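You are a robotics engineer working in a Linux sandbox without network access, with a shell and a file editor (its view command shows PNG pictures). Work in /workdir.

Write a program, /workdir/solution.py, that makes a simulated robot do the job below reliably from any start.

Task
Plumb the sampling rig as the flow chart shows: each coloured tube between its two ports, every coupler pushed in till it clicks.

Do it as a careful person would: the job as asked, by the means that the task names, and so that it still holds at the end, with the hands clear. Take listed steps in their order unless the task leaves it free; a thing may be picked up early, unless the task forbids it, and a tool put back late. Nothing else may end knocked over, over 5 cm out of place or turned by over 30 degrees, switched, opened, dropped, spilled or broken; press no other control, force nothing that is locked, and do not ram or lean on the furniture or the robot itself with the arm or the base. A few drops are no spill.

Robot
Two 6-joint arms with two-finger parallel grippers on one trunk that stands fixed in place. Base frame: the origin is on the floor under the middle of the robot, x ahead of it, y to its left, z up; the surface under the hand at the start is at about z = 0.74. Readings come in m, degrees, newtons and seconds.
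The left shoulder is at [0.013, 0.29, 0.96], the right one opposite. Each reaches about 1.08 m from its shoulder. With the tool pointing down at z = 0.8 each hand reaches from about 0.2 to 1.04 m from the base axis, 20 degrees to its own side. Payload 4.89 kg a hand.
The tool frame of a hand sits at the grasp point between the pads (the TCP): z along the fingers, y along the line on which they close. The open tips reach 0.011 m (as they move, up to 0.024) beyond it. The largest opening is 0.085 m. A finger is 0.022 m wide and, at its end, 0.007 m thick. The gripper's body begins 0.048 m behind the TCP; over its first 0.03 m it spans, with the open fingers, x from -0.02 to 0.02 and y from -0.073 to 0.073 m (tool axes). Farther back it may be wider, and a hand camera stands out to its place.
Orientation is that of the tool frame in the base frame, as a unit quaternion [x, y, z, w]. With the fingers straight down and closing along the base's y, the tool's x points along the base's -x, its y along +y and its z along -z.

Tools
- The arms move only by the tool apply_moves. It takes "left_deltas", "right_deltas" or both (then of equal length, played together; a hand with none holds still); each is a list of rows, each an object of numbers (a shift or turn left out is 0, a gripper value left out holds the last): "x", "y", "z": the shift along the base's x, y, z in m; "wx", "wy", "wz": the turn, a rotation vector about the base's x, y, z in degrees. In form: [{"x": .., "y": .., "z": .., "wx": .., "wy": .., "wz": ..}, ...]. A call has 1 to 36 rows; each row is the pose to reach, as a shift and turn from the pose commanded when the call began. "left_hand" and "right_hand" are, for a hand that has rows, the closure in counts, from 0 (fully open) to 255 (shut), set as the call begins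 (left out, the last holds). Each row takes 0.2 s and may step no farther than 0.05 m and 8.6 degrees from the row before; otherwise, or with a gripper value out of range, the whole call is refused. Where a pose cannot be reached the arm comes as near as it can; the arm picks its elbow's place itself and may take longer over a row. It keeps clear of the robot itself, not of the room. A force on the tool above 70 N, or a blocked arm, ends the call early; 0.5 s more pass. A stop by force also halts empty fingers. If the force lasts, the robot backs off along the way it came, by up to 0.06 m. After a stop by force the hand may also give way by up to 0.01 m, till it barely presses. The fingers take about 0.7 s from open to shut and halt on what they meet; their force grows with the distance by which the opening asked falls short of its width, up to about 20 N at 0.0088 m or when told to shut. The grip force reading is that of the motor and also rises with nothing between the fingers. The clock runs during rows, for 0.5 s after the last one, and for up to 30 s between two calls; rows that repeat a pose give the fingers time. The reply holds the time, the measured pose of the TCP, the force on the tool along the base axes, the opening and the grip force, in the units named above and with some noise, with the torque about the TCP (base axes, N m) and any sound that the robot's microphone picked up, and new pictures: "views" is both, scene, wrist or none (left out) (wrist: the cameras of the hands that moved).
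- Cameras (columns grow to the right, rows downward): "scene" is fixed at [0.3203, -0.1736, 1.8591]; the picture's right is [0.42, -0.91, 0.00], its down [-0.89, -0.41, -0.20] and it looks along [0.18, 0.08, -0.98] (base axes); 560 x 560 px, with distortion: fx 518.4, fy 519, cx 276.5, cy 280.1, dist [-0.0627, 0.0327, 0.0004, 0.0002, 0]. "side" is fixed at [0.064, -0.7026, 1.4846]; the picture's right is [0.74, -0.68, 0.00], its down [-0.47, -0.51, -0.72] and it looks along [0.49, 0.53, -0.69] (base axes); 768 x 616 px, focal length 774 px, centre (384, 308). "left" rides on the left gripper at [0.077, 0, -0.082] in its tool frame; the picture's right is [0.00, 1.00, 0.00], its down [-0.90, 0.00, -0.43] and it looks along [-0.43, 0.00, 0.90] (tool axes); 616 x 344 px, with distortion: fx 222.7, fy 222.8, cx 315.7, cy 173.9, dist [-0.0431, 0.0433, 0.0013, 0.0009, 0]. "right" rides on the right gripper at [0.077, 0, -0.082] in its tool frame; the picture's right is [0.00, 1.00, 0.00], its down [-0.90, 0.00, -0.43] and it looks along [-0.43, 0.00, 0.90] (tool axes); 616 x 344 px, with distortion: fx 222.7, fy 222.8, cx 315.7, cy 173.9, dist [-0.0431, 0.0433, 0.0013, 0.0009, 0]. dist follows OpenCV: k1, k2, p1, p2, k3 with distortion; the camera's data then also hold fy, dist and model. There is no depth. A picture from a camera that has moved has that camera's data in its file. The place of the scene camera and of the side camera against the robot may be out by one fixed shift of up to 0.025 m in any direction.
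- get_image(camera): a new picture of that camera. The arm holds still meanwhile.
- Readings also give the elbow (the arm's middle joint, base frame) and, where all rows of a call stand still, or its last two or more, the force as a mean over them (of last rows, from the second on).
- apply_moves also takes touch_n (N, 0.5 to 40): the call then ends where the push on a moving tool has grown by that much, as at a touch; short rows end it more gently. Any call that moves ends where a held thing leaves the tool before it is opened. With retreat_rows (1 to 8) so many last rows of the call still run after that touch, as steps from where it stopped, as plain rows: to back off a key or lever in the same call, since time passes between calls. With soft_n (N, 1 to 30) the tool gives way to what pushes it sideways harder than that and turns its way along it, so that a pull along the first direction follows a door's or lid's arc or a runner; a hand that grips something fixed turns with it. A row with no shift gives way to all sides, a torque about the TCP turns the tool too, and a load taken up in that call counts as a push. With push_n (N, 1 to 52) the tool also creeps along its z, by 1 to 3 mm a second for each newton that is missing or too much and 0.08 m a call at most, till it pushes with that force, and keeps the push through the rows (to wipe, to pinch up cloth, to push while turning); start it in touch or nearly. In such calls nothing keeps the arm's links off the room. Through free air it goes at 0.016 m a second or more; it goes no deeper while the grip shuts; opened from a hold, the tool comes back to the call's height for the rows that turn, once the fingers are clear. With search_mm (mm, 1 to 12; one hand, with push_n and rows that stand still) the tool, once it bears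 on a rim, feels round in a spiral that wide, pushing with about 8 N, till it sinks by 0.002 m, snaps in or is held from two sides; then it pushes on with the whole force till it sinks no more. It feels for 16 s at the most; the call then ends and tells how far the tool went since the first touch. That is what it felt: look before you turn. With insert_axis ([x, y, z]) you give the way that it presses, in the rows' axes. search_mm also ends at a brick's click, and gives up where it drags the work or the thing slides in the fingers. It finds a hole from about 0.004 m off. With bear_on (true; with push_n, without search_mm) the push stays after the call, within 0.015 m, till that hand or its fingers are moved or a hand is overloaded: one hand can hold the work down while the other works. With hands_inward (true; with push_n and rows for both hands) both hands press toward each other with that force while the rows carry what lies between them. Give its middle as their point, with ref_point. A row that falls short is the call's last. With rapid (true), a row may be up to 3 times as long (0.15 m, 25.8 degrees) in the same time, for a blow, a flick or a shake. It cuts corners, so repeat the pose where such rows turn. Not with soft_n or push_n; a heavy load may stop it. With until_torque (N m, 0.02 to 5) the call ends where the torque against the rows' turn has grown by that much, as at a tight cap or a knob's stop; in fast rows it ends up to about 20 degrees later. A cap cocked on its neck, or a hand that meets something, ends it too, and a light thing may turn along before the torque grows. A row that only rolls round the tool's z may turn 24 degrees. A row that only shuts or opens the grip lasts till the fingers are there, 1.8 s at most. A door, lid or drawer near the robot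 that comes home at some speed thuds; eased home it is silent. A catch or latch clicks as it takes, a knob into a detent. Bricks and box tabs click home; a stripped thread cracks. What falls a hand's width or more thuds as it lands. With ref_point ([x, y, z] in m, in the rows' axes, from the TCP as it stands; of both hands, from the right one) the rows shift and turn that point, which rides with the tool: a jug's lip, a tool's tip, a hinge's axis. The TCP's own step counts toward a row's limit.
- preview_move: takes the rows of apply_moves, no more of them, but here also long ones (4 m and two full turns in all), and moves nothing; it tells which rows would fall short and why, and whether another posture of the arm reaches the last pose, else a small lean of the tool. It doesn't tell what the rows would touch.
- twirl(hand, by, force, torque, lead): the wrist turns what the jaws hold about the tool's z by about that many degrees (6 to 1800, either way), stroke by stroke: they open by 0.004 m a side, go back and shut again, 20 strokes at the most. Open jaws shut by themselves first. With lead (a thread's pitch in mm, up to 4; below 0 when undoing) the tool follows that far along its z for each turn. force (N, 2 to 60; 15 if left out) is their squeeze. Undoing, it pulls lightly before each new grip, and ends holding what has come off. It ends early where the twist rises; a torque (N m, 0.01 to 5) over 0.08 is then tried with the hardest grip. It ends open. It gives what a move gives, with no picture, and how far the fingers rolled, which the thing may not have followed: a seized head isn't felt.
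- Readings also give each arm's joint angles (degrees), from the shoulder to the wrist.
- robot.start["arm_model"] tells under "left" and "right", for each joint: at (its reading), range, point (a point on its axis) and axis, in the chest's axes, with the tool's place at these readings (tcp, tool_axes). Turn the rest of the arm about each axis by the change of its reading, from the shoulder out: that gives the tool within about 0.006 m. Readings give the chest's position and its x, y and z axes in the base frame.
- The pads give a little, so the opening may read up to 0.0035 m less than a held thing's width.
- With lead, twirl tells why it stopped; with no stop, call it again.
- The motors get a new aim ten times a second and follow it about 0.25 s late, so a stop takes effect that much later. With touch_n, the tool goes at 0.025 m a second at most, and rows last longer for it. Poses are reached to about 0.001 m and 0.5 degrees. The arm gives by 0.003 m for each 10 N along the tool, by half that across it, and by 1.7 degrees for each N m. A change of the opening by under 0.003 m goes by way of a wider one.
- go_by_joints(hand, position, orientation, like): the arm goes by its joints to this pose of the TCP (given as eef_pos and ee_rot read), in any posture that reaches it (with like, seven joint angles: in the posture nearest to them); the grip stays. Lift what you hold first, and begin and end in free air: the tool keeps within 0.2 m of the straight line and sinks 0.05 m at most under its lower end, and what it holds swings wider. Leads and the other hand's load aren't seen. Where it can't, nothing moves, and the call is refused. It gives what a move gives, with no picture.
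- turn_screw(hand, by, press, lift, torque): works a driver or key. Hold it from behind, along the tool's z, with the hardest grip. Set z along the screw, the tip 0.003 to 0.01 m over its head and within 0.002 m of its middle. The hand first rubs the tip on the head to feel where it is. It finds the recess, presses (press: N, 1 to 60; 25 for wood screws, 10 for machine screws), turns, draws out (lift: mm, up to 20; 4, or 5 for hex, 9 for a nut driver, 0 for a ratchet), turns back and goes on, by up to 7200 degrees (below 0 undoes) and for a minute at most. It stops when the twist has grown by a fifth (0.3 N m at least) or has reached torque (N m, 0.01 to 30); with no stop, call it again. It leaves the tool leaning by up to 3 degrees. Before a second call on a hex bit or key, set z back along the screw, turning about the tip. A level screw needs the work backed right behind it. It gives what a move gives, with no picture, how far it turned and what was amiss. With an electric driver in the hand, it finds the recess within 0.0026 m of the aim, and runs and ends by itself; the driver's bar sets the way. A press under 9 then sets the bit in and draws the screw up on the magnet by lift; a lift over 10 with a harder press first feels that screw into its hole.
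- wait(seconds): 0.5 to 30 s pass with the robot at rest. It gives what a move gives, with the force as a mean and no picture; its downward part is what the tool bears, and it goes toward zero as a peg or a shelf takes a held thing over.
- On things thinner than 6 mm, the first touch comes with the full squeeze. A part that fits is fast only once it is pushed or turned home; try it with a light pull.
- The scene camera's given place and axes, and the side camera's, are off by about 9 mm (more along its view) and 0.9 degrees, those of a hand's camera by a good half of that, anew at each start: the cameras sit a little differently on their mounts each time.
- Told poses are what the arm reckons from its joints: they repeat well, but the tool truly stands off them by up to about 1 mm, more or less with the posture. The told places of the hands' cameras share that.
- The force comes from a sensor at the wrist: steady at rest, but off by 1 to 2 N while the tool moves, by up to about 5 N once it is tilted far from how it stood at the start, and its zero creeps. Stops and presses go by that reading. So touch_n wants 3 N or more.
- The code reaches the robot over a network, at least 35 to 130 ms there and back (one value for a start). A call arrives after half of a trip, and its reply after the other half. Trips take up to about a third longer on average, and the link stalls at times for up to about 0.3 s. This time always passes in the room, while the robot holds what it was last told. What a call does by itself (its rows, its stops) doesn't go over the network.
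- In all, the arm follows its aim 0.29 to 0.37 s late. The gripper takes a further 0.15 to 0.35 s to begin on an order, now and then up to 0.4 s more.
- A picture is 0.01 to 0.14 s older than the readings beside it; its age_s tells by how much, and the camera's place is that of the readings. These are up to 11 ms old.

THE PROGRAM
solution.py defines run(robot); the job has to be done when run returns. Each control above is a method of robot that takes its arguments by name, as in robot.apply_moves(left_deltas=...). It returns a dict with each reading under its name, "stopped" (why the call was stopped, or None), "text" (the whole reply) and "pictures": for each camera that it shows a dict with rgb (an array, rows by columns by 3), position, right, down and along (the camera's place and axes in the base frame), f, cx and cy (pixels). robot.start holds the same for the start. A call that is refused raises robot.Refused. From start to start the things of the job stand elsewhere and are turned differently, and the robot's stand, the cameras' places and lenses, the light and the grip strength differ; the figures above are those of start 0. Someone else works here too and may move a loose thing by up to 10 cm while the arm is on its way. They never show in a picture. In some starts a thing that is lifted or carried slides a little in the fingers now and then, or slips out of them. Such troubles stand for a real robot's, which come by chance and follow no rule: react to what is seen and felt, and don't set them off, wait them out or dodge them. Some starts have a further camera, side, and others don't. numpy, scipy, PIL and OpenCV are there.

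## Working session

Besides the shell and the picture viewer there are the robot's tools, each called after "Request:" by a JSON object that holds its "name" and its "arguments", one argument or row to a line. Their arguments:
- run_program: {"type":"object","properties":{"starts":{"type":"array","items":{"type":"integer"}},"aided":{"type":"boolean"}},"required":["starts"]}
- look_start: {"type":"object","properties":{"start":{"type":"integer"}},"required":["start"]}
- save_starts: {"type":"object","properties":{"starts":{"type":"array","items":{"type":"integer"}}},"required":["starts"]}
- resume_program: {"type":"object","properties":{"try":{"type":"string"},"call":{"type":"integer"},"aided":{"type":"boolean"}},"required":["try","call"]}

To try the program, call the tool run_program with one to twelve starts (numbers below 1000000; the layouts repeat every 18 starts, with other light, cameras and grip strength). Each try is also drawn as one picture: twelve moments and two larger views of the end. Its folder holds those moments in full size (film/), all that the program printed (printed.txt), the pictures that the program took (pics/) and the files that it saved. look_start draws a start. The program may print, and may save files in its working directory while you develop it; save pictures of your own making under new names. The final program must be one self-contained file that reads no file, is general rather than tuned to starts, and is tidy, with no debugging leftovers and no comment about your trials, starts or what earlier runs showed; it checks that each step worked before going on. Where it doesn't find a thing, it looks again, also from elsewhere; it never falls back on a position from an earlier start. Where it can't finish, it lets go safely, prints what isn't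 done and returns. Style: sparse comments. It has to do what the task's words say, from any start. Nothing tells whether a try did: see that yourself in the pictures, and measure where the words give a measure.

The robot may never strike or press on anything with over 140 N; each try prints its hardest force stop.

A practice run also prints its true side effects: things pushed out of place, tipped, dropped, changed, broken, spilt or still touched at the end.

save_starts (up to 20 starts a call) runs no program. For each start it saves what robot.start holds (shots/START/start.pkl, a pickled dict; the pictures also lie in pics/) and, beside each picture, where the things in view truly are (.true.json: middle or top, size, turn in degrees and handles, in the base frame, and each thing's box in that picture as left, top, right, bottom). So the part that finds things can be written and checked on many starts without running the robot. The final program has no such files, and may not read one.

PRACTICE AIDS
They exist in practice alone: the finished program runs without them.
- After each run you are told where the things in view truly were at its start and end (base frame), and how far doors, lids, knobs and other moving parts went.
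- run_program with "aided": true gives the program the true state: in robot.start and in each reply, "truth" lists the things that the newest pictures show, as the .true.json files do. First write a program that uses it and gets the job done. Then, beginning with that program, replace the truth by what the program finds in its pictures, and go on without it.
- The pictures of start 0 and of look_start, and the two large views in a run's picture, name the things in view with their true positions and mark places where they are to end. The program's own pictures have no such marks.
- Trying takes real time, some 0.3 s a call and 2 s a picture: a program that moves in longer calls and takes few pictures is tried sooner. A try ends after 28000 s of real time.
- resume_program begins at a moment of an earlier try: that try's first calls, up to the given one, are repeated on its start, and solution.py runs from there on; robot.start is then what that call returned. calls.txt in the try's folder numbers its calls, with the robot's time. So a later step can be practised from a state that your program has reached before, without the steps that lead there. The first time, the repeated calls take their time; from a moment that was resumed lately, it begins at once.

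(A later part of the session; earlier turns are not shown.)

View /workdir/v/a.png

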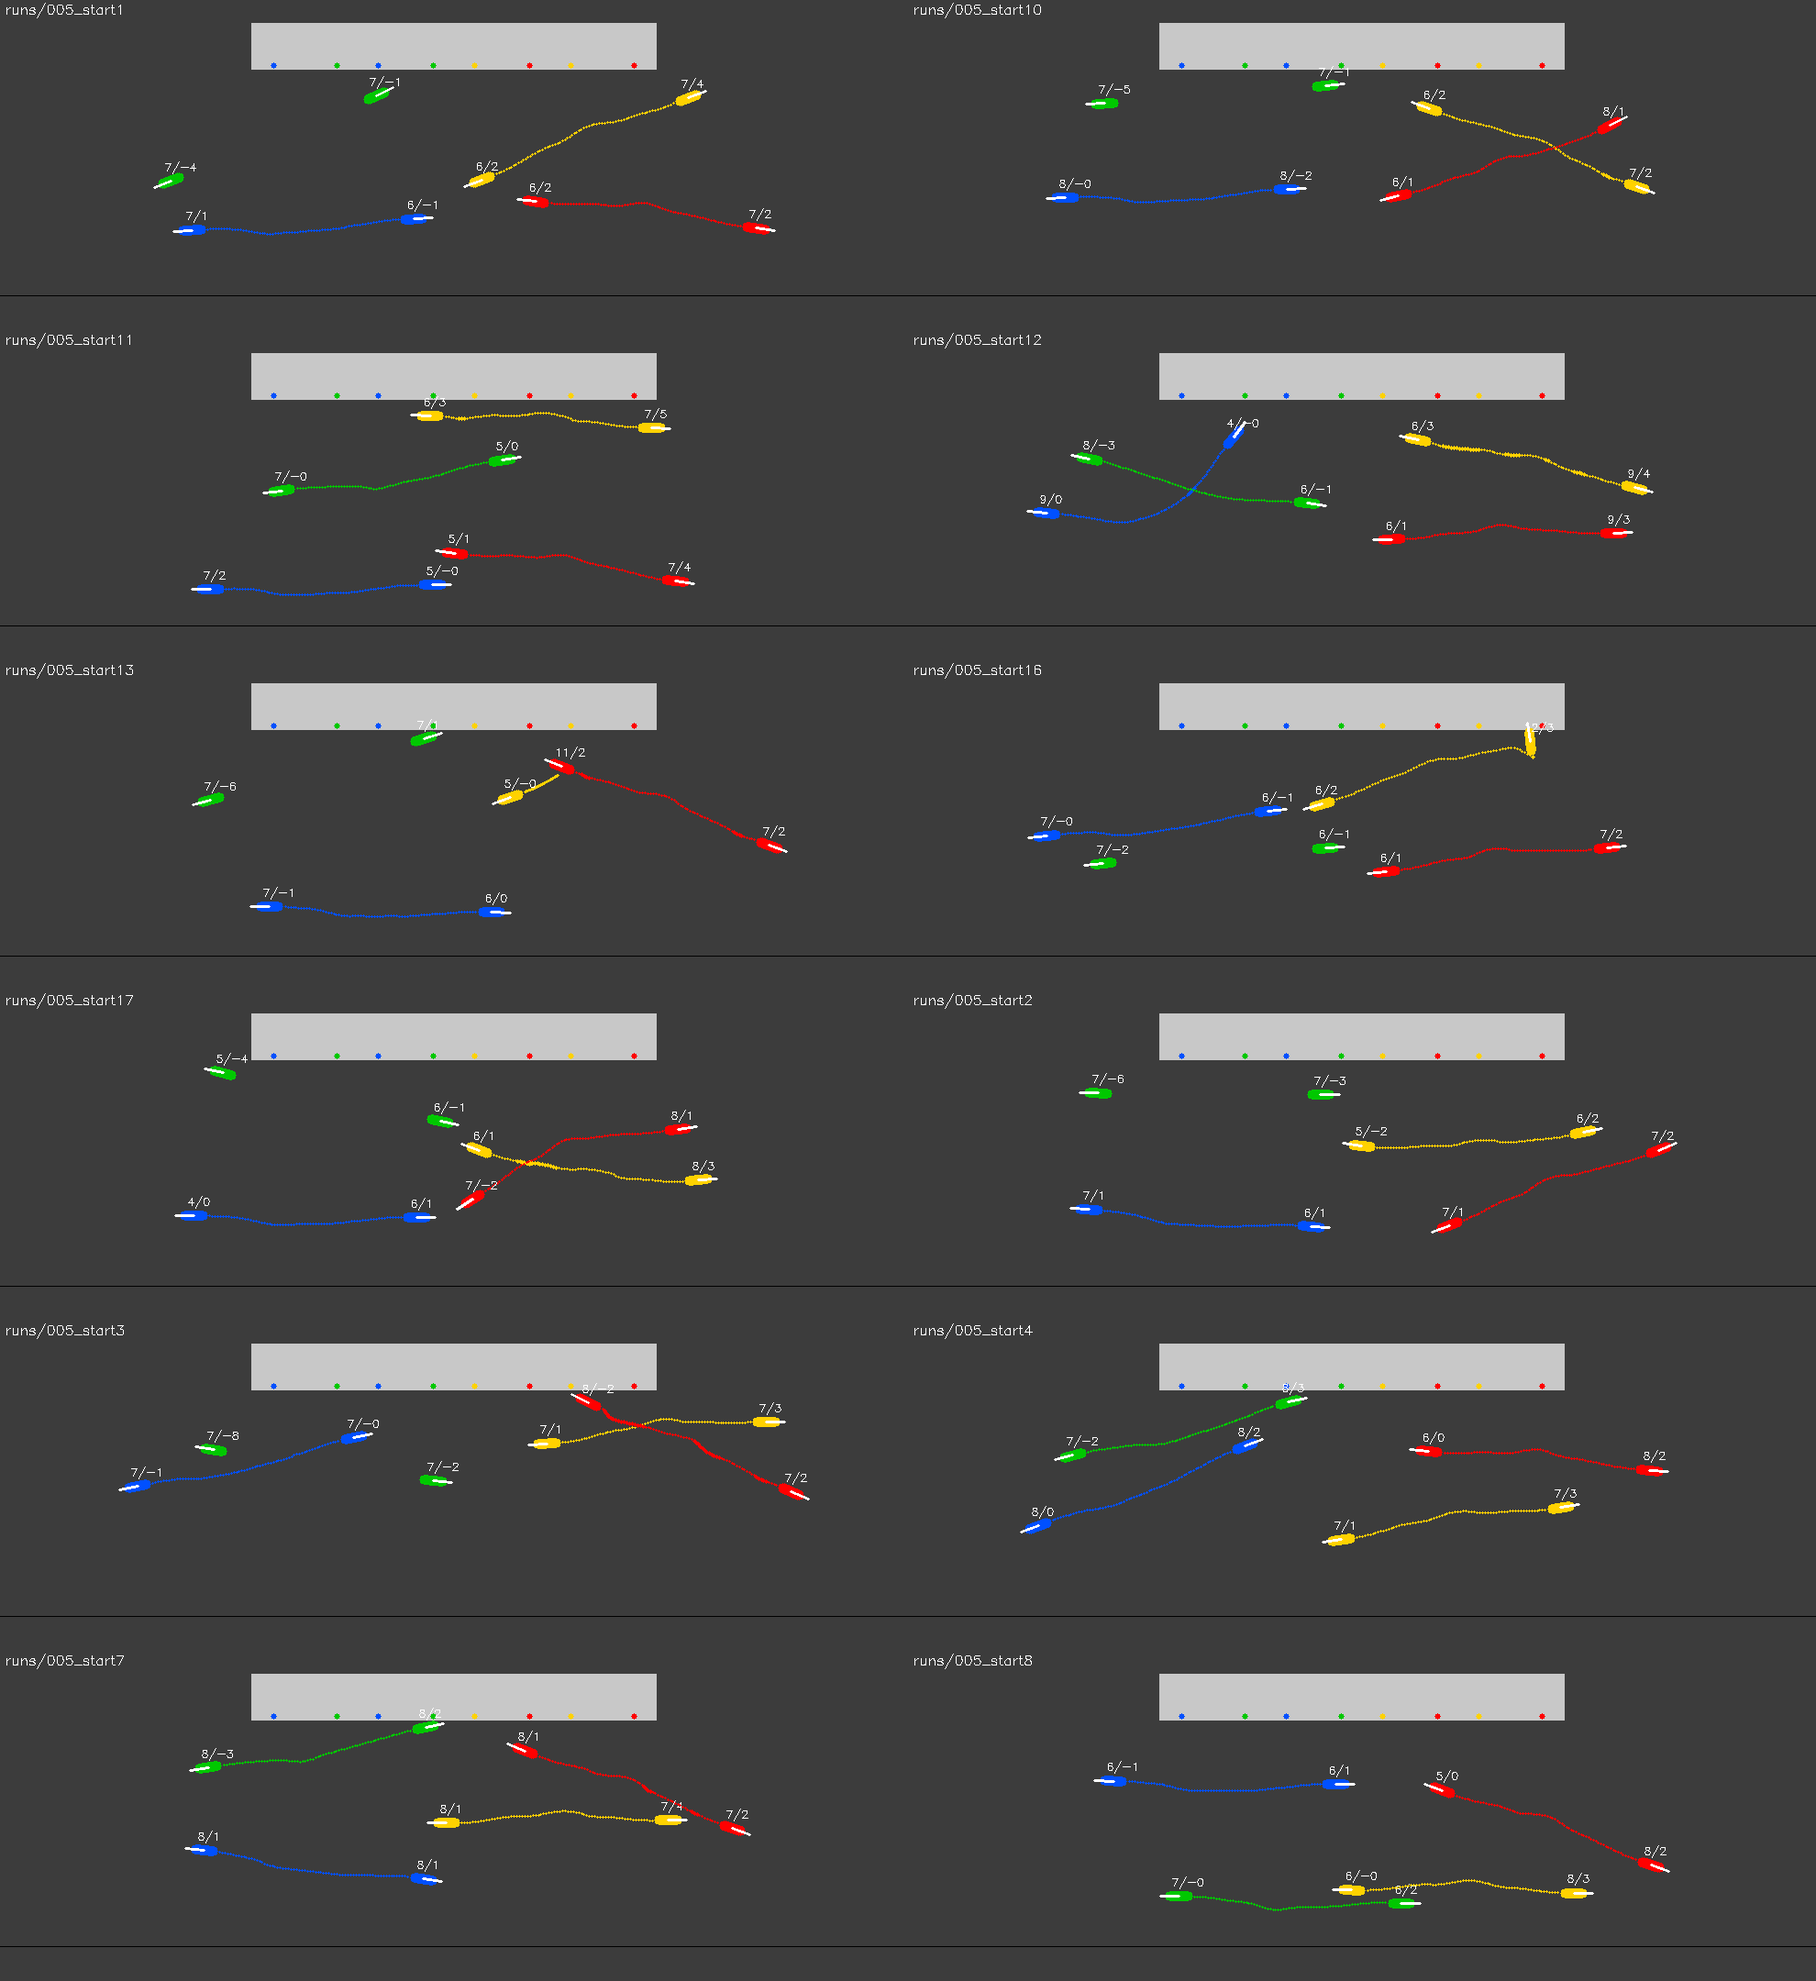

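```bash
cd /workdir && ls -la . src dev runs | head -100 && cat src/p1.py
```

```text
.:
total 56
drwxr-xr-x  9 agent agent  4096 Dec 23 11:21 .
drwxr-xr-x 22 root  root   4096 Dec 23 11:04 ..
drwxr-xr-x  2 agent agent  4096 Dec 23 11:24 dev
-rw-r--r--  1 agent agent   617 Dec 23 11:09 mont.py
drwxr-xr-x  2 agent agent  4096 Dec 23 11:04 pics
drwxr-xr-x 17 agent agent  4096 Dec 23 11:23 runs
drwxr-xr-x 22 agent agent  4096 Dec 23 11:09 shots
-rw-r--r--  1 agent agent 14661 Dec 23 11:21 solution.py
drwxr-xr-x  2 agent agent  4096 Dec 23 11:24 src
drwxr-xr-x  3 agent agent  4096 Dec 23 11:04 start0
drwxr-xr-x  2 agent agent  4096 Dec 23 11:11 v

dev:
total 64
drwxr-xr-x 2 agent agent 4096 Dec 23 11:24 .
drwxr-xr-x 9 agent agent 4096 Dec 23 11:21 ..
-rw-r--r-- 1 agent agent 2395 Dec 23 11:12 ba0.py
-rw-r--r-- 1 agent agent 2053 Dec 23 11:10 base0.py
-rw-r--r-- 1 agent agent 1356 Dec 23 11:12 cam.py
-rw-r--r-- 1 agent agent  176 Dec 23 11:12 fix0.npy
-rw-r--r-- 1 agent agent 1277 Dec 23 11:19 grip.py
-rw-r--r-- 1 agent agent 1357 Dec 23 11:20 meas.py
-rw-r--r-- 1 agent agent  959 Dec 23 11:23 replay.py
-rw-r--r-- 1 agent agent  470 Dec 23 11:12 showlog.py
-rw-r--r-- 1 agent agent  299 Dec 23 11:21 stage1.py
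-rw-r--r-- 1 agent agent  307 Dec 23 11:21 t1.py
-rw-r--r-- 1 agent agent 1298 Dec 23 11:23 t2.py
-rw-r--r-- 1 agent agent 1052 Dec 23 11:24 t3.py
-rw-r--r-- 1 agent agent  955 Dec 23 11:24 viz.py
-rw-r--r-- 1 agent agent  749 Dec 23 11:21 wrap.py

runs:
total 68
drwxr-xr-x 17 agent agent 4096 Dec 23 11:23 .
drwxr-xr-x  9 agent agent 4096 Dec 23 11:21 ..
drwxr-xr-x  4 agent agent 4096 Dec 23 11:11 002_start0
drwxr-xr-x  4 agent agent 4096 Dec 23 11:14 003_start0
drwxr-xr-x  4 agent agent 4096 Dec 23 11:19 004_start0
drwxr-xr-x  4 agent agent 4096 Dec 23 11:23 005_start1
drwxr-xr-x  4 agent agent 4096 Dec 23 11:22 005_start10
drwxr-xr-x  4 agent agent 4096 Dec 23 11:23 005_start11
drwxr-xr-x  4 agent agent 4096 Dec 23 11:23 005_start12
drwxr-xr-x  4 agent agent 4096 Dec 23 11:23 005_start13
drwxr-xr-x  4 agent agent 4096 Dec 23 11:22 005_start16
drwxr-xr-x  4 agent agent 4096 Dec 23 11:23 005_start17
drwxr-xr-x  4 agent agent 4096 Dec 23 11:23 005_start2
drwxr-xr-x  4 agent agent 4096 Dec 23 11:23 005_start3
drwxr-xr-x  4 agent agent 4096 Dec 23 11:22 005_start4
drwxr-xr-x  4 agent agent 4096 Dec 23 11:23 005_start7
drwxr-xr-x  4 agent agent 4096 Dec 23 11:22 005_start8

src:
total 36
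drwxr-xr-x 2 agent agent 4096 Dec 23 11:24 .
drwxr-xr-x 9 agent agent 4096 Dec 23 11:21 ..
-rw-r--r-- 1 agent agent 9007 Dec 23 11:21 p1.py
-rw-r--r-- 1 agent agent 4606 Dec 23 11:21 p2.py
-rw-r--r-- 1 agent agent 8021 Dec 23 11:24 p3.py
"""Plumb the sampling rig: each coloured tube between its two ports, every coupler clicked in.

Work frame: origin on the bench under the middle of the rig's front, x into the rig, y to the left, z up.
A hand pose is (x, y, z, yaw, tilt, roll) of the pinch point, where a coupler's axis lies between the pads.
"""
import itertools

import cv2
import numpy as np
from scipy import ndimage
from scipy.optimize import least_squares
from scipy.sparse import coo_matrix
from scipy.sparse.csgraph import dijkstra
from scipy.spatial import cKDTree
from scipy.spatial.transform import Rotation

BENCH_Z = 0.74
PORT_Z = 0.045
PORTS = {"sample OUT": 0.262, "sensor OUT": 0.17, "sensor IN": 0.11, "meter IN": 0.03,
         "meter OUT": -0.03, "pump OUT": -0.11, "pump IN": -0.17, "waste IN": -0.262}
CHART = {"blue": ("sample OUT", "sensor IN"), "green": ("sensor OUT", "meter IN"),
         "yellow": ("meter OUT", "pump IN"), "red": ("pump OUT", "waste IN")}
HUES = {"blue": 220, "green": 135, "yellow": 45, "red": 0}
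LANDMARKS = {"blue": (0.0455, 0.262, 0.115), "red": (0.0455, -0.262, 0.115), "yellow": (0.046, 0.14, 0.086)}

PINCH = 0.0205
NARROW, SHUT = 170, 255
X, Y, Z = np.eye(3)


def wrap(angle):
    return (angle + 180) % 360 - 180


def unit(v):
    return v / np.maximum(np.linalg.norm(v, axis=-1, keepdims=True), 1e-9)


def bearing(v):
    return np.degrees(np.arctan2(v[..., 1], v[..., 0]))


def attitude(yaw, pitch=0.0, roll=0.0):
    """Axes whose x has this bearing and rises by pitch."""
    return Rotation.from_euler("ZXY", [yaw, roll, -pitch], degrees=True).as_matrix()


def pose_at(point, yaw, tilt, roll=0.0):
    return np.array([*point, yaw, tilt, roll], float)


def place(pose, points):
    return pose[:3] + np.asarray(points) @ attitude(*pose[3:]).T


def port_point(name):
    return np.array([0, PORTS[name], PORT_Z])


def corners(*ranges):
    return np.array(list(itertools.product(*ranges)), float)


def finger_parts(opening):
    """Convex pieces of both fingers, about the pinch point."""
    h = opening / 2
    pad = corners((-0.011, 0.011), (h, h + 0.013), (-0.004, 0.04))
    link = np.vstack([corners((-0.014, 0.014), (h, h + 0.032), (0.038,)),
                      corners((-0.02, 0.02), (h,), (0.055,)),
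                      corners((-0.02, 0.02), (0.0, 0.062 + 0.3 * h), (0.088, 0.1))])
    return [part * (1, s, 1) for part in (pad, link) for s in (1, -1)]


class Arm:
    def __init__(self, name, start):
        self.name = name
        self.side = 1 if name == "left" else -1
        self.origin, self.heading = np.array([0, 0, BENCH_Z]), 0.0
        self.aim = np.zeros(6)
        self.read(start)
        self.resync()
        picture = start["pictures"][name]
        axes = np.array([picture["right"], picture["down"], picture["along"]])
        self.mount = np.r_[axes @ (picture["position"] - self.tcp), 0, 0, 0]

    def read(self, reply):
        self.tcp = np.array(reply[self.name + "_eef_pos"])
        self.rot = Rotation.from_quat(reply[self.name + "_ee_rot"]).as_matrix()
        self.opening = reply[self.name + "_opening"]
        self.force = np.array(reply[self.name + "_wrist_force"]) @ attitude(self.heading)

    def to_base(self, pose):
        frame = attitude(self.heading)
        rot = frame @ attitude(*pose[3:]) * (-1, 1, -1)
        return self.origin + frame @ pose[:3] - PINCH * rot[:, 2], rot

    def from_base(self, tcp, rot):
        frame = attitude(self.heading)
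        yaw, roll, dip = Rotation.from_matrix(frame.T @ rot * (-1, 1, -1)).as_euler("ZXY", degrees=True)
        yaw = self.aim[3] + wrap(yaw - self.aim[3])
        return pose_at((tcp + PINCH * rot[:, 2] - self.origin) @ frame, yaw, -dip, roll)

    @property
    def pose(self):
        return self.from_base(self.tcp, self.rot)

    def resync(self):
        self.aim = self.pose

    def set_frame(self, origin, heading):
        commanded = self.to_base(self.aim)
        self.origin, self.heading = np.array(origin), heading
        self.aim = self.from_base(*commanded)

    def steps(self, waypoints, step, turn):
        poses = [self.aim]
        for goal in waypoints:
            change = goal - poses[-1]
            count = max(1, np.linalg.norm(change[:3]) / step, np.linalg.norm(change[3:]) / turn)
            poses += list(np.linspace(poses[-1], goal, int(np.ceil(count - 1e-6)) + 1)[1:])
        return poses[1:]

    def rows(self, poses):
        tcp0, rot0 = self.to_base(self.aim)
        rows = []
        for tcp, rot in map(self.to_base, poses):
            turn = Rotation.from_matrix(rot @ rot0.T).as_rotvec(degrees=True)
            rows.append(dict(zip(("x", "y", "z", "wx", "wy", "wz"), np.r_[tcp - tcp0, turn].tolist())))
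        return rows


class View:
    """A picture from a hand's camera, placed in the work frame."""

    def __init__(self, arm, picture):
        self.arm, self.tcp, self.rot, self.opening = arm, arm.tcp, arm.rot, arm.opening
        self.rgb = np.asarray(picture["rgb"])
        self.told = np.array([picture["right"], picture["down"], picture["along"]]).T
        self.focal = np.array([picture["f"], picture.get("fy", picture["f"])])
        self.centre = np.array([picture["cx"], picture["cy"]])
        self.dist = np.array(picture.get("dist", np.zeros(5)), float)
        self.locate(arm.origin, arm.heading, arm.mount)
        self.clear = np.ones(self.rgb.shape[:2], np.float32)
        for part in finger_parts(self.opening):
            outline = self.project(place(arm.pose, part)).clip(-2000, 2000)
            cv2.fillConvexPoly(self.clear, cv2.convexHull(outline.astype(np.int32)), 0)
        self.clear = cv2.erode(self.clear, np.ones((7, 7)))
        self.colour = colour_maps(self.rgb, self.clear > 0)

    def locate(self, origin, heading, mount):
        frame = attitude(heading)
        self.eye = (self.tcp + self.told @ mount[:3] - origin) @ frame
        self.axes = frame.T @ self.told @ Rotation.from_rotvec(mount[3:], degrees=True).as_matrix()

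    def project(self, points):
        q = (points - self.eye) @ self.axes
        depth = np.maximum(q[..., 2], 1e-3)
        x, y = q[..., 0] / depth, q[..., 1] / depth
        k1, k2, p1, p2, k3 = self.dist
        r = np.minimum(x * x + y * y, 4.0)
        gain = 1 + r * (k1 + r * (k2 + r * k3)) + np.clip(2 * (p1 * y + p2 * x), -0.1, 0.1)
        return np.stack([x * gain + p2 * r, y * gain + p1 * r], -1) * self.focal + self.centre

    def sample(self, image, points):
        uv = self.project(points).clip(-9, 9000).astype(np.float32)
        flat = uv.reshape(-1, uv.shape[-2], 2)
        return cv2.remap(image, flat, None, cv2.INTER_LINEAR).reshape(uv.shape[:-1] + image.shape[2:])


def colour_maps(rgb, clear):
    """For each tube colour, how surely each pixel shows it, with the bench taken as grey."""
    image = rgb.astype(np.float32)
    grey = np.median(image[clear], axis=0) + 1
    hue, saturation, value = cv2.split(cv2.cvtColor(image / grey, cv2.COLOR_RGB2HSV))
    vivid = np.clip((saturation * value / (value + 0.15) - 0.15) / 0.35, 0, 1)
    return {name: vivid * np.clip((30 - abs(wrap(hue - middle))) / 10, 0, 1) for name, middle in HUES.items()}


class Hands:
    """Moves both arms and keeps track of their commanded poses."""

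    def __init__(self, robot):
        self.robot = robot
        self.arms = [Arm(name, robot.start) for name in ("left", "right")]
        self.heard = ""

    def move(self, paths, grip=None, step=0.045, turn=8.0, rest=0, **options):
        """Take each arm through its waypoints; False if one was stopped or fell short."""
        poses = {arm: arm.steps(path, step, turn) for arm, path in paths.items()}
        count = max(map(len, poses.values())) + rest
        for first in range(0, count, 36):
            call, goals = dict(options), {}
            for arm, way in poses.items():
                part = [way[min(i, len(way) - 1)] for i in range(first, min(first + 36, count))]
                call[arm.name + "_deltas"], goals[arm] = arm.rows(part), part[-1]
                if grip is not None:
                    call[arm.name + "_hand"] = int(grip)
            reply = self.robot.apply_moves(**call)
            self.heard += str(reply.get("heard", ""))
            for arm in self.arms:
                arm.read(reply)
            if reply["stopped"] or "short" in reply["text"]:
                for arm, goal in goals.items():
                    arm.aim = (arm.aim + goal) / 2
                    arm.resync()
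                return False
            for arm, goal in goals.items():
                arm.aim = goal
        return True

    def go(self, arm, *waypoints, **options):
        return self.move({arm: waypoints or [arm.aim]}, **options)

    def look(self, arm):
        return View(arm, self.robot.get_image(camera=arm.name)["pictures"][arm.name])

    def look_from(self, pose_for, **options):
        self.move({arm: [pose_for(arm.side)] for arm in self.arms}, rest=1, **options)
        return [self.look(arm) for arm in self.arms]
```

```bash
cd /workdir && cat src/p2.py src/p3.py
```

```text
def landmark_spots(view, colour):
    """Middles of the cap-sized patches of a colour, taken at the height of that landmark."""
    cell = 0.002
    span = np.arange(-0.45, 0.45, cell)
    grid = np.stack(np.meshgrid(span + view.eye[0], span + view.eye[1], [LANDMARKS[colour][2]]), -1)[:, :, 0]
    mask = (view.sample(view.colour[colour] * view.clear, grid) > 0.5).astype(np.uint8)
    mask = cv2.morphologyEx(mask, cv2.MORPH_CLOSE, np.ones((5, 5)))
    mask = cv2.morphologyEx(mask, cv2.MORPH_OPEN, np.ones((5, 5) if colour == "yellow" else (9, 9)))
    count, labels = cv2.connectedComponents(mask)
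    patches = [grid[labels == i][:, :2] for i in range(1, count)]
    return [patch.mean(0) for patch in patches if 4e-4 < len(patch) * cell ** 2 < 25e-4]


def rig_from_landmarks(views):
    """Origin and heading that put the two bottle caps and the laser label on patches of their colours."""
    model = np.array(list(LANDMARKS.values()))[:, :2]
    spots = [[spot for view in views for spot in landmark_spots(view, colour)] for colour in LANDMARKS]
    fits = []
    for found in map(np.array, itertools.product(*spots)):
        heading = wrap(bearing(found[0] - found[1]) - 90)
        origins = found - model @ attitude(heading)[:2, :2].T
        if abs(heading) < 50 and np.linalg.norm(origins - origins.mean(0), axis=1).max() < 0.014:
            fits.append([*origins.mean(0), heading])
    return np.median(fits, axis=0) if fits else None


def find_rig(hands):
    views = []
    for x, y, z in ((0.55, 0.26, 1.05), (0.62, 0.19, 1.1), (0.42, 0.36, 1.1), (0.66, 0.42, 1.15)):
        views += hands.look_from(lambda side: pose_at((x, side * y, z - BENCH_Z), 0, 18), grip=NARROW)
        fit = rig_from_landmarks(views)
        if fit is not None:
            for arm in hands.arms:
                arm.set_frame([fit[0], fit[1], BENCH_Z], fit[2])
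            return True
    return False


def spot_port(view, name, reach):
    """Pixel of the port's dark hole, looked for within reach of where it should be."""
    cell, half = 0.0004, 19
    point = port_point(name)
    around = point + corners((0,), (-0.008, 0.008), (-0.008, 0.008))
    if unit(point - view.eye)[0] < 0.5 or view.sample(view.clear, around).min() < 1:
        return None
    span = np.arange(-half - int(reach / cell), half + int(reach / cell) + 1) * cell
    grid = point + span[None, :, None] * Y + span[:, None, None] * Z
    patch = view.sample(view.rgb.mean(2, dtype=np.float32), grid)
    radius = np.hypot(*np.mgrid[-half:half + 1, -half:half + 1]) * cell
    hole = cv2.GaussianBlur((radius > 0.0032).astype(np.float32), None, 1.5)
    _, score, _, (col, row) = cv2.minMaxLoc(cv2.matchTemplate(patch, hole, cv2.TM_CCOEFF_NORMED))
    return view.project(grid[row + half, col + half]) if score > 0.75 else None


def calibrate(arm, views):
    """Fit the rig's place and the camera's mount to the port holes; True if they agree well."""
    prior = np.r_[arm.origin, arm.heading, arm.mount]
    spread = np.array([0.02, 0.02, 0.004, 3, 0.004, 0.004, 0.004, 0.5, 0.5, 0.5])

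    def misfit(x):
        for view in views:
            view.locate(x[:3], x[3], x[4:])
        errors = [view.project(point) - pixel for view, point, pixel in seen]
        return np.r_[np.ravel(errors) / 0.3, (x - prior) / spread]

    x = prior
    for reach in (0.018, 0.005):
        seen = [(view, port_point(name), spot_port(view, name, reach)) for view in views for name in PORTS]
        seen = [entry for entry in seen if entry[2] is not None]
        x = least_squares(misfit, x, x_scale=spread, loss="soft_l1").x
        errors = 0.3 * np.linalg.norm(misfit(x)[:-len(x)].reshape(-1, 2), axis=1)
    if (errors < 1).sum() < max(10, 0.75 * len(errors)):
        misfit(prior)
        return False
    arm.mount = x[4:]
    arm.set_frame(x[:3], x[3])
    print("cal", arm.name, len(errors), np.median(errors).round(2), errors.max().round(2), x[:4].round(4), ((x - prior) * np.where(spread < 0.1, 1000, 1)).round(2))  #DBG
    return True


def measure_rig(hands):
    views, pending = [], list(hands.arms)
    for y, back in ((0.18, 0.0), (0.21, 0.025)):
        for x, shift, z, yaw, tilt in ((-0.04, 0, 0.125, 0, 2), (-0.065, 0.04, 0.095, -38, 22),
                                       (-0.06, 0, 0.075, 0, 38), (-0.065, -0.04, 0.095, 38, 22)):
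            views += hands.look_from(lambda side: pose_at((x - back, side * y + shift, z), yaw, tilt))
        pending = [arm for arm in pending if not calibrate(arm, [view for view in views if view.arm is arm])]
        if not pending:
            return True
    return False


RADIUS, HALF_BODY, TIP, TAIL, TUBE_LENGTH = 0.007, 0.013, 0.027, -0.023, 0.28


def prism(*rings):
    """Corners of an eight-sided solid along x, from (x, radius across flats) pairs."""
    angles = np.radians(np.arange(22.5, 360, 45))
    return np.array([(x, 1.082 * r * np.cos(a), 1.082 * r * np.sin(a)) for x, r in rings for a in angles])


BODY = prism((-HALF_BODY, RADIUS), (HALF_BODY, RADIUS))
COLLAR = prism((TAIL, 0.0039), (-HALF_BODY, 0.0051))
STEM = prism((HALF_BODY, 0.003), (TIP, 0.0025))
STUB = prism((TAIL - 0.012, 0.0025), (TAIL, 0.0025))
SURROUND = prism((TAIL - 0.004, 0.006), (-HALF_BODY, 0.011), (HALF_BODY + 0.005, 0.011))


def outside(view, solid, pixels):
    """How many pixels each pixel lies outside the outline of a convex solid."""
    hull = cv2.convexHull(view.project(solid).astype(np.float32))[:, 0].astype(float)
    normals = unit(np.roll(hull, -1, 0) - hull) @ [[0, -1], [1, 0]]
    return (pixels @ normals.T - (hull * normals).sum(1)).max(1)


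def coupler_image(view, pose, pixels, bloat):
    def cover(solid, grow):
        return 0.5 + 0.5 * np.tanh(grow - outside(view, place(pose, solid), pixels))

    ahead = (view.eye - pose[:3]) @ attitude(*pose[3:])[:, 0]
    body, stub, collar = cover(BODY, bloat), cover(STUB, bloat), cover(COLLAR, 0)
    if ahead > HALF_BODY:
        body *= 1 - cover(STEM, -bloat)
    if ahead < -HALF_BODY:
        body *= 1 - collar
    if ahead > TAIL:
        stub *= 1 - collar
    return np.maximum(body, stub)


def evidence(view, colour):
    """The colour's map, and a weight that is nil where a finger or another tube may hide it."""
    others = np.max([image for name, image in view.colour.items() if name != colour], axis=0)
    return view.colour[colour], view.clear * (cv2.dilate(others, np.ones((3, 3))) < 0.7)


def fit_coupler(views, colour, guess, spread=(0.01, 0.01, 0.01, 30, 10)):
    """Pose of the coupler whose outline best matches the views, and the share of mismatch."""
    pose, bloat = np.array(guess[:5], float), 0.4
    prior, spread = np.r_[pose, bloat], np.r_[spread, 0.3]
    for _ in range(2):
        patches = []
        for view in views:
            outline = view.project(place(pose, SURROUND))
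            low, high = (np.clip(f(outline, 0), 0, view.clear.shape[::-1]).astype(int) for f in (np.min, np.max))
            pixels = np.mgrid[low[0]:high[0], low[1]:high[1]].reshape(2, -1).T
            shown, weight = (image[pixels[:, 1], pixels[:, 0]] for image in evidence(view, colour))
            keep = (weight > 0.5) & (outside(view, place(pose, SURROUND), pixels) < 0)
            if keep.sum() > 60:
                patches.append((view, pixels[keep], shown[keep]))
        if not patches:
            return pose, 1.0

        def misfit(step):
            x = prior + (step - 1) * spread
            errors = [coupler_image(view, x[:5], pixels, x[5]) - shown for view, pixels, shown in patches]
            return np.concatenate(errors + [0.5 * (step - 1)])

        fit = least_squares(misfit, 1 + (np.r_[pose, bloat] - prior) / spread, diff_step=2e-3, max_nfev=20)
        *pose, bloat = prior + (fit.x - 1) * spread
        pose = np.array(pose)
    return pose, np.mean(fit.fun[:-6] ** 2)


def carve(views):
    """For each colour, the cells over the bench that show it in all views that see them."""
    grid = np.stack(np.meshgrid(np.arange(-0.38, 0.14, 0.002), np.arange(0.003, 0.07, 0.004),
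                                np.arange(-0.68, 0.68, 0.002), indexing="ij"), -1)[..., [0, 2, 1]]
    grid = grid.astype(np.float32)
    votes, weights = np.zeros((2, *grid.shape[:3], len(CHART)), np.float32)
    for view in views:
        shown, weight = (np.dstack(images) for images in zip(*(evidence(view, colour) for colour in CHART)))
        seen = view.sample(np.dstack([shown * weight, weight]), grid)
        seen *= np.clip((0.62 - np.linalg.norm(grid - view.eye, axis=-1, keepdims=True)) / 0.1, 0, 1)
        votes += seen[..., :len(CHART)]
        weights += seen[..., len(CHART):]
    filled = (votes > 1.2) & (votes > 0.78 * weights)
    filled[(grid[..., 0] > 0) & (abs(grid[..., 1]) < 0.3)] = False
    return {colour: grid[filled[..., i]].astype(float) for i, colour in enumerate(CHART)}


def thin_out(points, spacing):
    return points[np.unique(np.round(points / spacing), axis=0, return_index=True)[1]]


def resample(line, count):
    arc = np.r_[0, np.cumsum(np.linalg.norm(np.diff(line, axis=0), axis=1))]
    return np.stack([np.interp(np.linspace(0, arc[-1], count), arc, column) for column in line.T], 1)


def seated_pose(port):
    return np.r_[port_point(port) - HALF_BODY * X, 0, 0]


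class Tube:
    """One tube as seen: its couplers, seated ones first, and its middle line from the first on."""

    def __init__(self, colour, cells, views, seated):
        self.colour = colour
        self.ports = [port for port in CHART[colour] if port in seated]
        self.open_ports = [port for port in CHART[colour] if port not in seated]
        self.ends = [seated_pose(port) for port in self.ports]
        self.line = np.zeros((0, 3))
        if len(cells) > 40:
            self.find_couplers(cells, views)
            self.trace(cells)
        bodies = [place(end, np.outer(np.linspace(TAIL, TIP - 0.004, 12), X)) for end in self.ends]
        self.points = np.vstack([self.line, *bodies])
        self.radii = np.r_[np.full(len(self.line), 0.0025), np.full(12 * len(bodies), RADIUS)]

    def find_couplers(self, cells, views):
        bulk = cKDTree(cells).query_ball_point(cells, 0.009, return_length=True)
        tried, found = [end[:3] for end in self.ends], []
        while len(tried) < 5 and len(self.ends) < 2:
            for point in tried:
                bulk[np.linalg.norm(cells - point, axis=1) < 0.022] = 0
            if bulk.max() < 70:
                break
            middle = cells[bulk.argmax()]
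            for _ in range(3):
                lump = cells[np.linalg.norm(cells - middle, axis=1) < 0.018]
                middle = lump.mean(0)
            tried.append(middle)
            yaw = bearing(np.linalg.svd((lump - middle)[:, :2], full_matrices=False)[2][0])
            found.append(min((fit_coupler(views, self.colour, [*middle, yaw + flip, 0]) for flip in (0, 180)),
                             key=lambda fit: fit[1]))
            self.dbg = getattr(self, 'dbg', []) + [(int(bulk.max()), round(float(found[-1][1]), 3))]  #DBG
            if sum(error < 0.04 for _, error in found) + len(self.ends) >= 2:
                break
        for pose, error in sorted(found, key=lambda fit: fit[1]):
            apart = all(np.linalg.norm(pose[:3] - end[:3]) > 0.012 for end in self.ends)
            if error < 0.08 and apart and len(self.ends) < 2:
                self.ends.append(pose)

    def trace(self, cells):
        tree = cKDTree(cells)
        nodes = thin_out(cells, 0.004)
        for _ in range(3):
            nodes = np.array([cells[near].mean(0) for near in tree.query_ball_point(nodes, 0.008) if len(near) > 3])
        nodes = thin_out(nodes.reshape(-1, 3), 0.003)
        for end in self.ends:
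            nodes = nodes[np.linalg.norm(nodes - end[:3], axis=1) > -TAIL]
        nodes = np.vstack([place(end, TAIL * X) for end in self.ends] + [nodes])
        if len(nodes) < 8:
            return
        gaps = np.linalg.norm(nodes[:, None] - nodes, axis=2)
        if len(self.ends) < 2:
            gaps[gaps > 0.03] = 0

        def farthest(node):
            return np.nan_to_num(dijkstra(gaps, indices=node), posinf=-1).argmax()

        first = 0 if self.ends else farthest(np.isfinite(dijkstra(gaps)).sum(1).argmax())
        path = [1 if len(self.ends) == 2 else farthest(first)]
        before = dijkstra(1e6 * gaps ** 2, indices=first, return_predecessors=True)[1]
        while before[path[-1]] >= 0:
            path.append(before[path[-1]])
        line = resample(nodes[path[::-1]], 71)
        line[2:-2] = ndimage.uniform_filter1d(line, 5, axis=0)[2:-2]
        self.line = resample(line, 71)
```

```bash
cd /workdir && for f in dev/wrap.py dev/replay.py dev/viz.py dev/stage1.py dev/t3.py mont.py; do echo "#### $f"; cat $f; done
```

```text
#### dev/wrap.py


_run = run
def run(robot):
    import pickle, time
    class W:
        def __init__(s): s.start=robot.start; s.Refused=robot.Refused; s.f=open('log.pkl','wb'); pickle.dump(('start',{},robot.start),s.f); s.n=0
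        def __getattr__(s,name):
            def f(**kw):
                r=getattr(robot,name)(**kw); s.n+=1
                pickle.dump((name,kw,r),s.f); s.f.flush()
                if name!='preview_move':
                    ex=[l for l in r['text'].split('\n') if any(w in l for w in ('short','stopped','heard','went since'))]
                    if ex: print('   #%d t=%s'%(s.n,r.get('clock')),' | '.join(ex))
                return r
            return f
    global _W
    _W=W()
    _run(_W)
    print('cpu',time.process_time())
#### dev/replay.py
import sys; sys.path+=['.','dev']
import pickle, importlib.util, numpy as np, cv2
from mont import mont
def load(run):
    out=[]
    with open(run+'/log.pkl','rb') as f:
        while True:
            try: out.append(pickle.load(f))
            except Exception: return out
def module(path):
    sp=importlib.util.spec_from_file_location('S',path); m=importlib.util.module_from_spec(sp); sp.loader.exec_module(m); return m
def parts(*files):
    import types
    m=types.ModuleType('S'); src=''.join(open(f).read() for f in files); open('/tmp/parts.py','w').write(src); exec(compile(src,'/tmp/parts.py','exec'),m.__dict__); return m
class End(Exception): pass
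class Replay:
    class Refused(Exception): pass
    def __init__(s,run): s.L=load(run); s.start=s.L[0][2]; s.i=0
    def __getattr__(s,name):
        def f(**kw):
            s.i+=1
            if s.i>=len(s.L) or s.L[s.i][0]!=name: raise End(s.i)
            return s.L[s.i][2]
        return f
#### dev/viz.py
import numpy as np, cv2
COL={'blue':(255,80,0),'green':(0,200,0),'yellow':(0,210,255),'red':(0,0,255)}
SC=750
def px(p): return (int((0.66-p[1])*SC),int((0.10-p[0])*SC))
def draw(S,tubes,label=''):
    im=np.full((int(0.48*SC),int(1.32*SC),3),60,np.uint8)
    cv2.rectangle(im,px((0.066,0.294)),px((0,-0.294)),(200,200,200),-1)
    cv2.line(im,px((-0.33,0.7)),px((-0.33,-0.7)),(0,0,0),1)
    for n,y in S.PORTS.items(): cv2.circle(im,px((0.005,y)),3,COL[[c for c in S.CHART if n in S.CHART[c]][0]],-1)
    for t in tubes:
        for p in t.line: cv2.circle(im,px(p),1+int(max(0,p[2])*100),COL[t.colour],-1)
        for e in t.ends:
            cv2.line(im,px(S.place(e,-0.013*S.X)),px(S.place(e,0.013*S.X)),COL[t.colour],9); cv2.line(im,px(e),px(S.place(e,0.027*S.X)),(255,255,255),2)
            cv2.putText(im,'%.0f/%.0f'%(e[2]*1000,e[4]),px(e+[0.015,0.01,0,0,0]),0,0.4,(255,255,255))
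    cv2.putText(im,label,(5,15),0,0.5,(255,255,255))
    return im
#### dev/stage1.py


def run(robot):
    hands = Hands(robot)
    print(find_rig(hands), hands.arms[0].origin, hands.arms[0].heading)
    print(measure_rig(hands))
    hands.look_from(lambda side: pose_at((-0.07, side * 0.19, 0.21), 0, -18))
    hands.look_from(lambda side: pose_at((-0.18, side * 0.33, 0.24), 0, 2))
#### dev/t3.py
from replay import *
import glob,time,viz
S=parts('src/p1.py','src/p2.py','src/p3.py'); S.print=lambda *a:None
ims=[];E=[]
for run in sorted(glob.glob('runs/005_*')):
    R=Replay(run); h=S.Hands(R); S.find_rig(h); S.measure_rig(h)
    V=h.look_from(lambda s:h.arms[0].aim)+h.look_from(lambda s:h.arms[0].aim)
    t0=time.time(); C=S.carve(V); t1=time.time()
    T=[S.Tube(c,C[c],V,[]) for c in C]; t2=time.time()
    print(run,round(t1-t0,1),round(t2-t1,1),[(len(C[t.colour]),t.dbg,round(float(np.linalg.norm(np.diff(t.line,axis=0),axis=1).sum()),3)) for t in T])
    o=np.round((h.arms[0].origin-[0.025,0,0.04])/0.05)*0.05+[0.025,0,0.04]
    for t in T:
        for e in t.ends:
            tr=np.array([x['centre'] for r in R.L for x in r[2].get('truth',[]) if x['name']==t.colour+' tube coupler'])-o
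            d=S.place(e,0.002*S.X)-tr; E.append(np.r_[d[np.linalg.norm(d,axis=1).argmin()]*1000,e[4]])
    ims.append(viz.draw(S,T,run))
E=np.array(E); print(len(E),E.mean(0).round(2),E.std(0).round(2),abs(E).max(0).round(2))
mont(ims,'v/a.png',2)
#### mont.py
import sys, cv2, numpy as np
def mont(files, out, cols, scale=1.0, labels=None):
    ims=[cv2.imread(f) if isinstance(f,str) else f for f in files]
    h=max(i.shape[0] for i in ims); w=max(i.shape[1] for i in ims)
    rows=(len(ims)+cols-1)//cols
    M=np.zeros((rows*h,cols*w,3),np.uint8)
    for k,i in enumerate(ims):
        r,c=divmod(k,cols); M[r*h:r*h+i.shape[0],c*w:c*w+i.shape[1]]=i
        if labels: cv2.putText(M,str(labels[k]),(c*w+5,r*h+20),0,0.7,(255,0,255),2)
    if scale!=1: M=cv2.resize(M,None,fx=scale,fy=scale,interpolation=cv2.INTER_AREA if scale<1 else cv2.INTER_CUBIC)
    cv2.imwrite(out,M)
```

```bash
cd /workdir && cd dev && cd .. && PYTHONPATH=dev python dev/t3.py 2>&1 | tail -15; ls runs/005_start13 runs/005_start13/pics | head -60
```

```text
Traceback (most recent call last):
  File "/workdir/dev/t3.py", line 1, in <module>
    from replay import *
  File "/workdir/dev/replay.py", line 2, in <module>
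    import pickle, importlib.util, numpy as np, cv2
ModuleNotFoundError: No module named 'cv2'
runs/005_start13:
calls.txt
film
film.png
log.pkl
pics
printed.txt
solution.py

runs/005_start13/pics:
000_left.json
000_left.png
000_right.json
000_right.png
000_scene.json
000_scene.png
000_side.json
000_side.png
002_left.json
002_left.png
003_right.json
003_right.png
005_left.json
005_left.png
006_right.json
006_right.png
009_left.json
009_left.png
010_right.json
010_right.png
012_left.json
012_left.png
013_right.json
013_right.png
015_left.json
015_left.png
016_right.json
016_right.png
019_left.json
019_left.png
020_right.json
020_right.png
022_left.json
022_left.png
023_right.json
023_right.png
```

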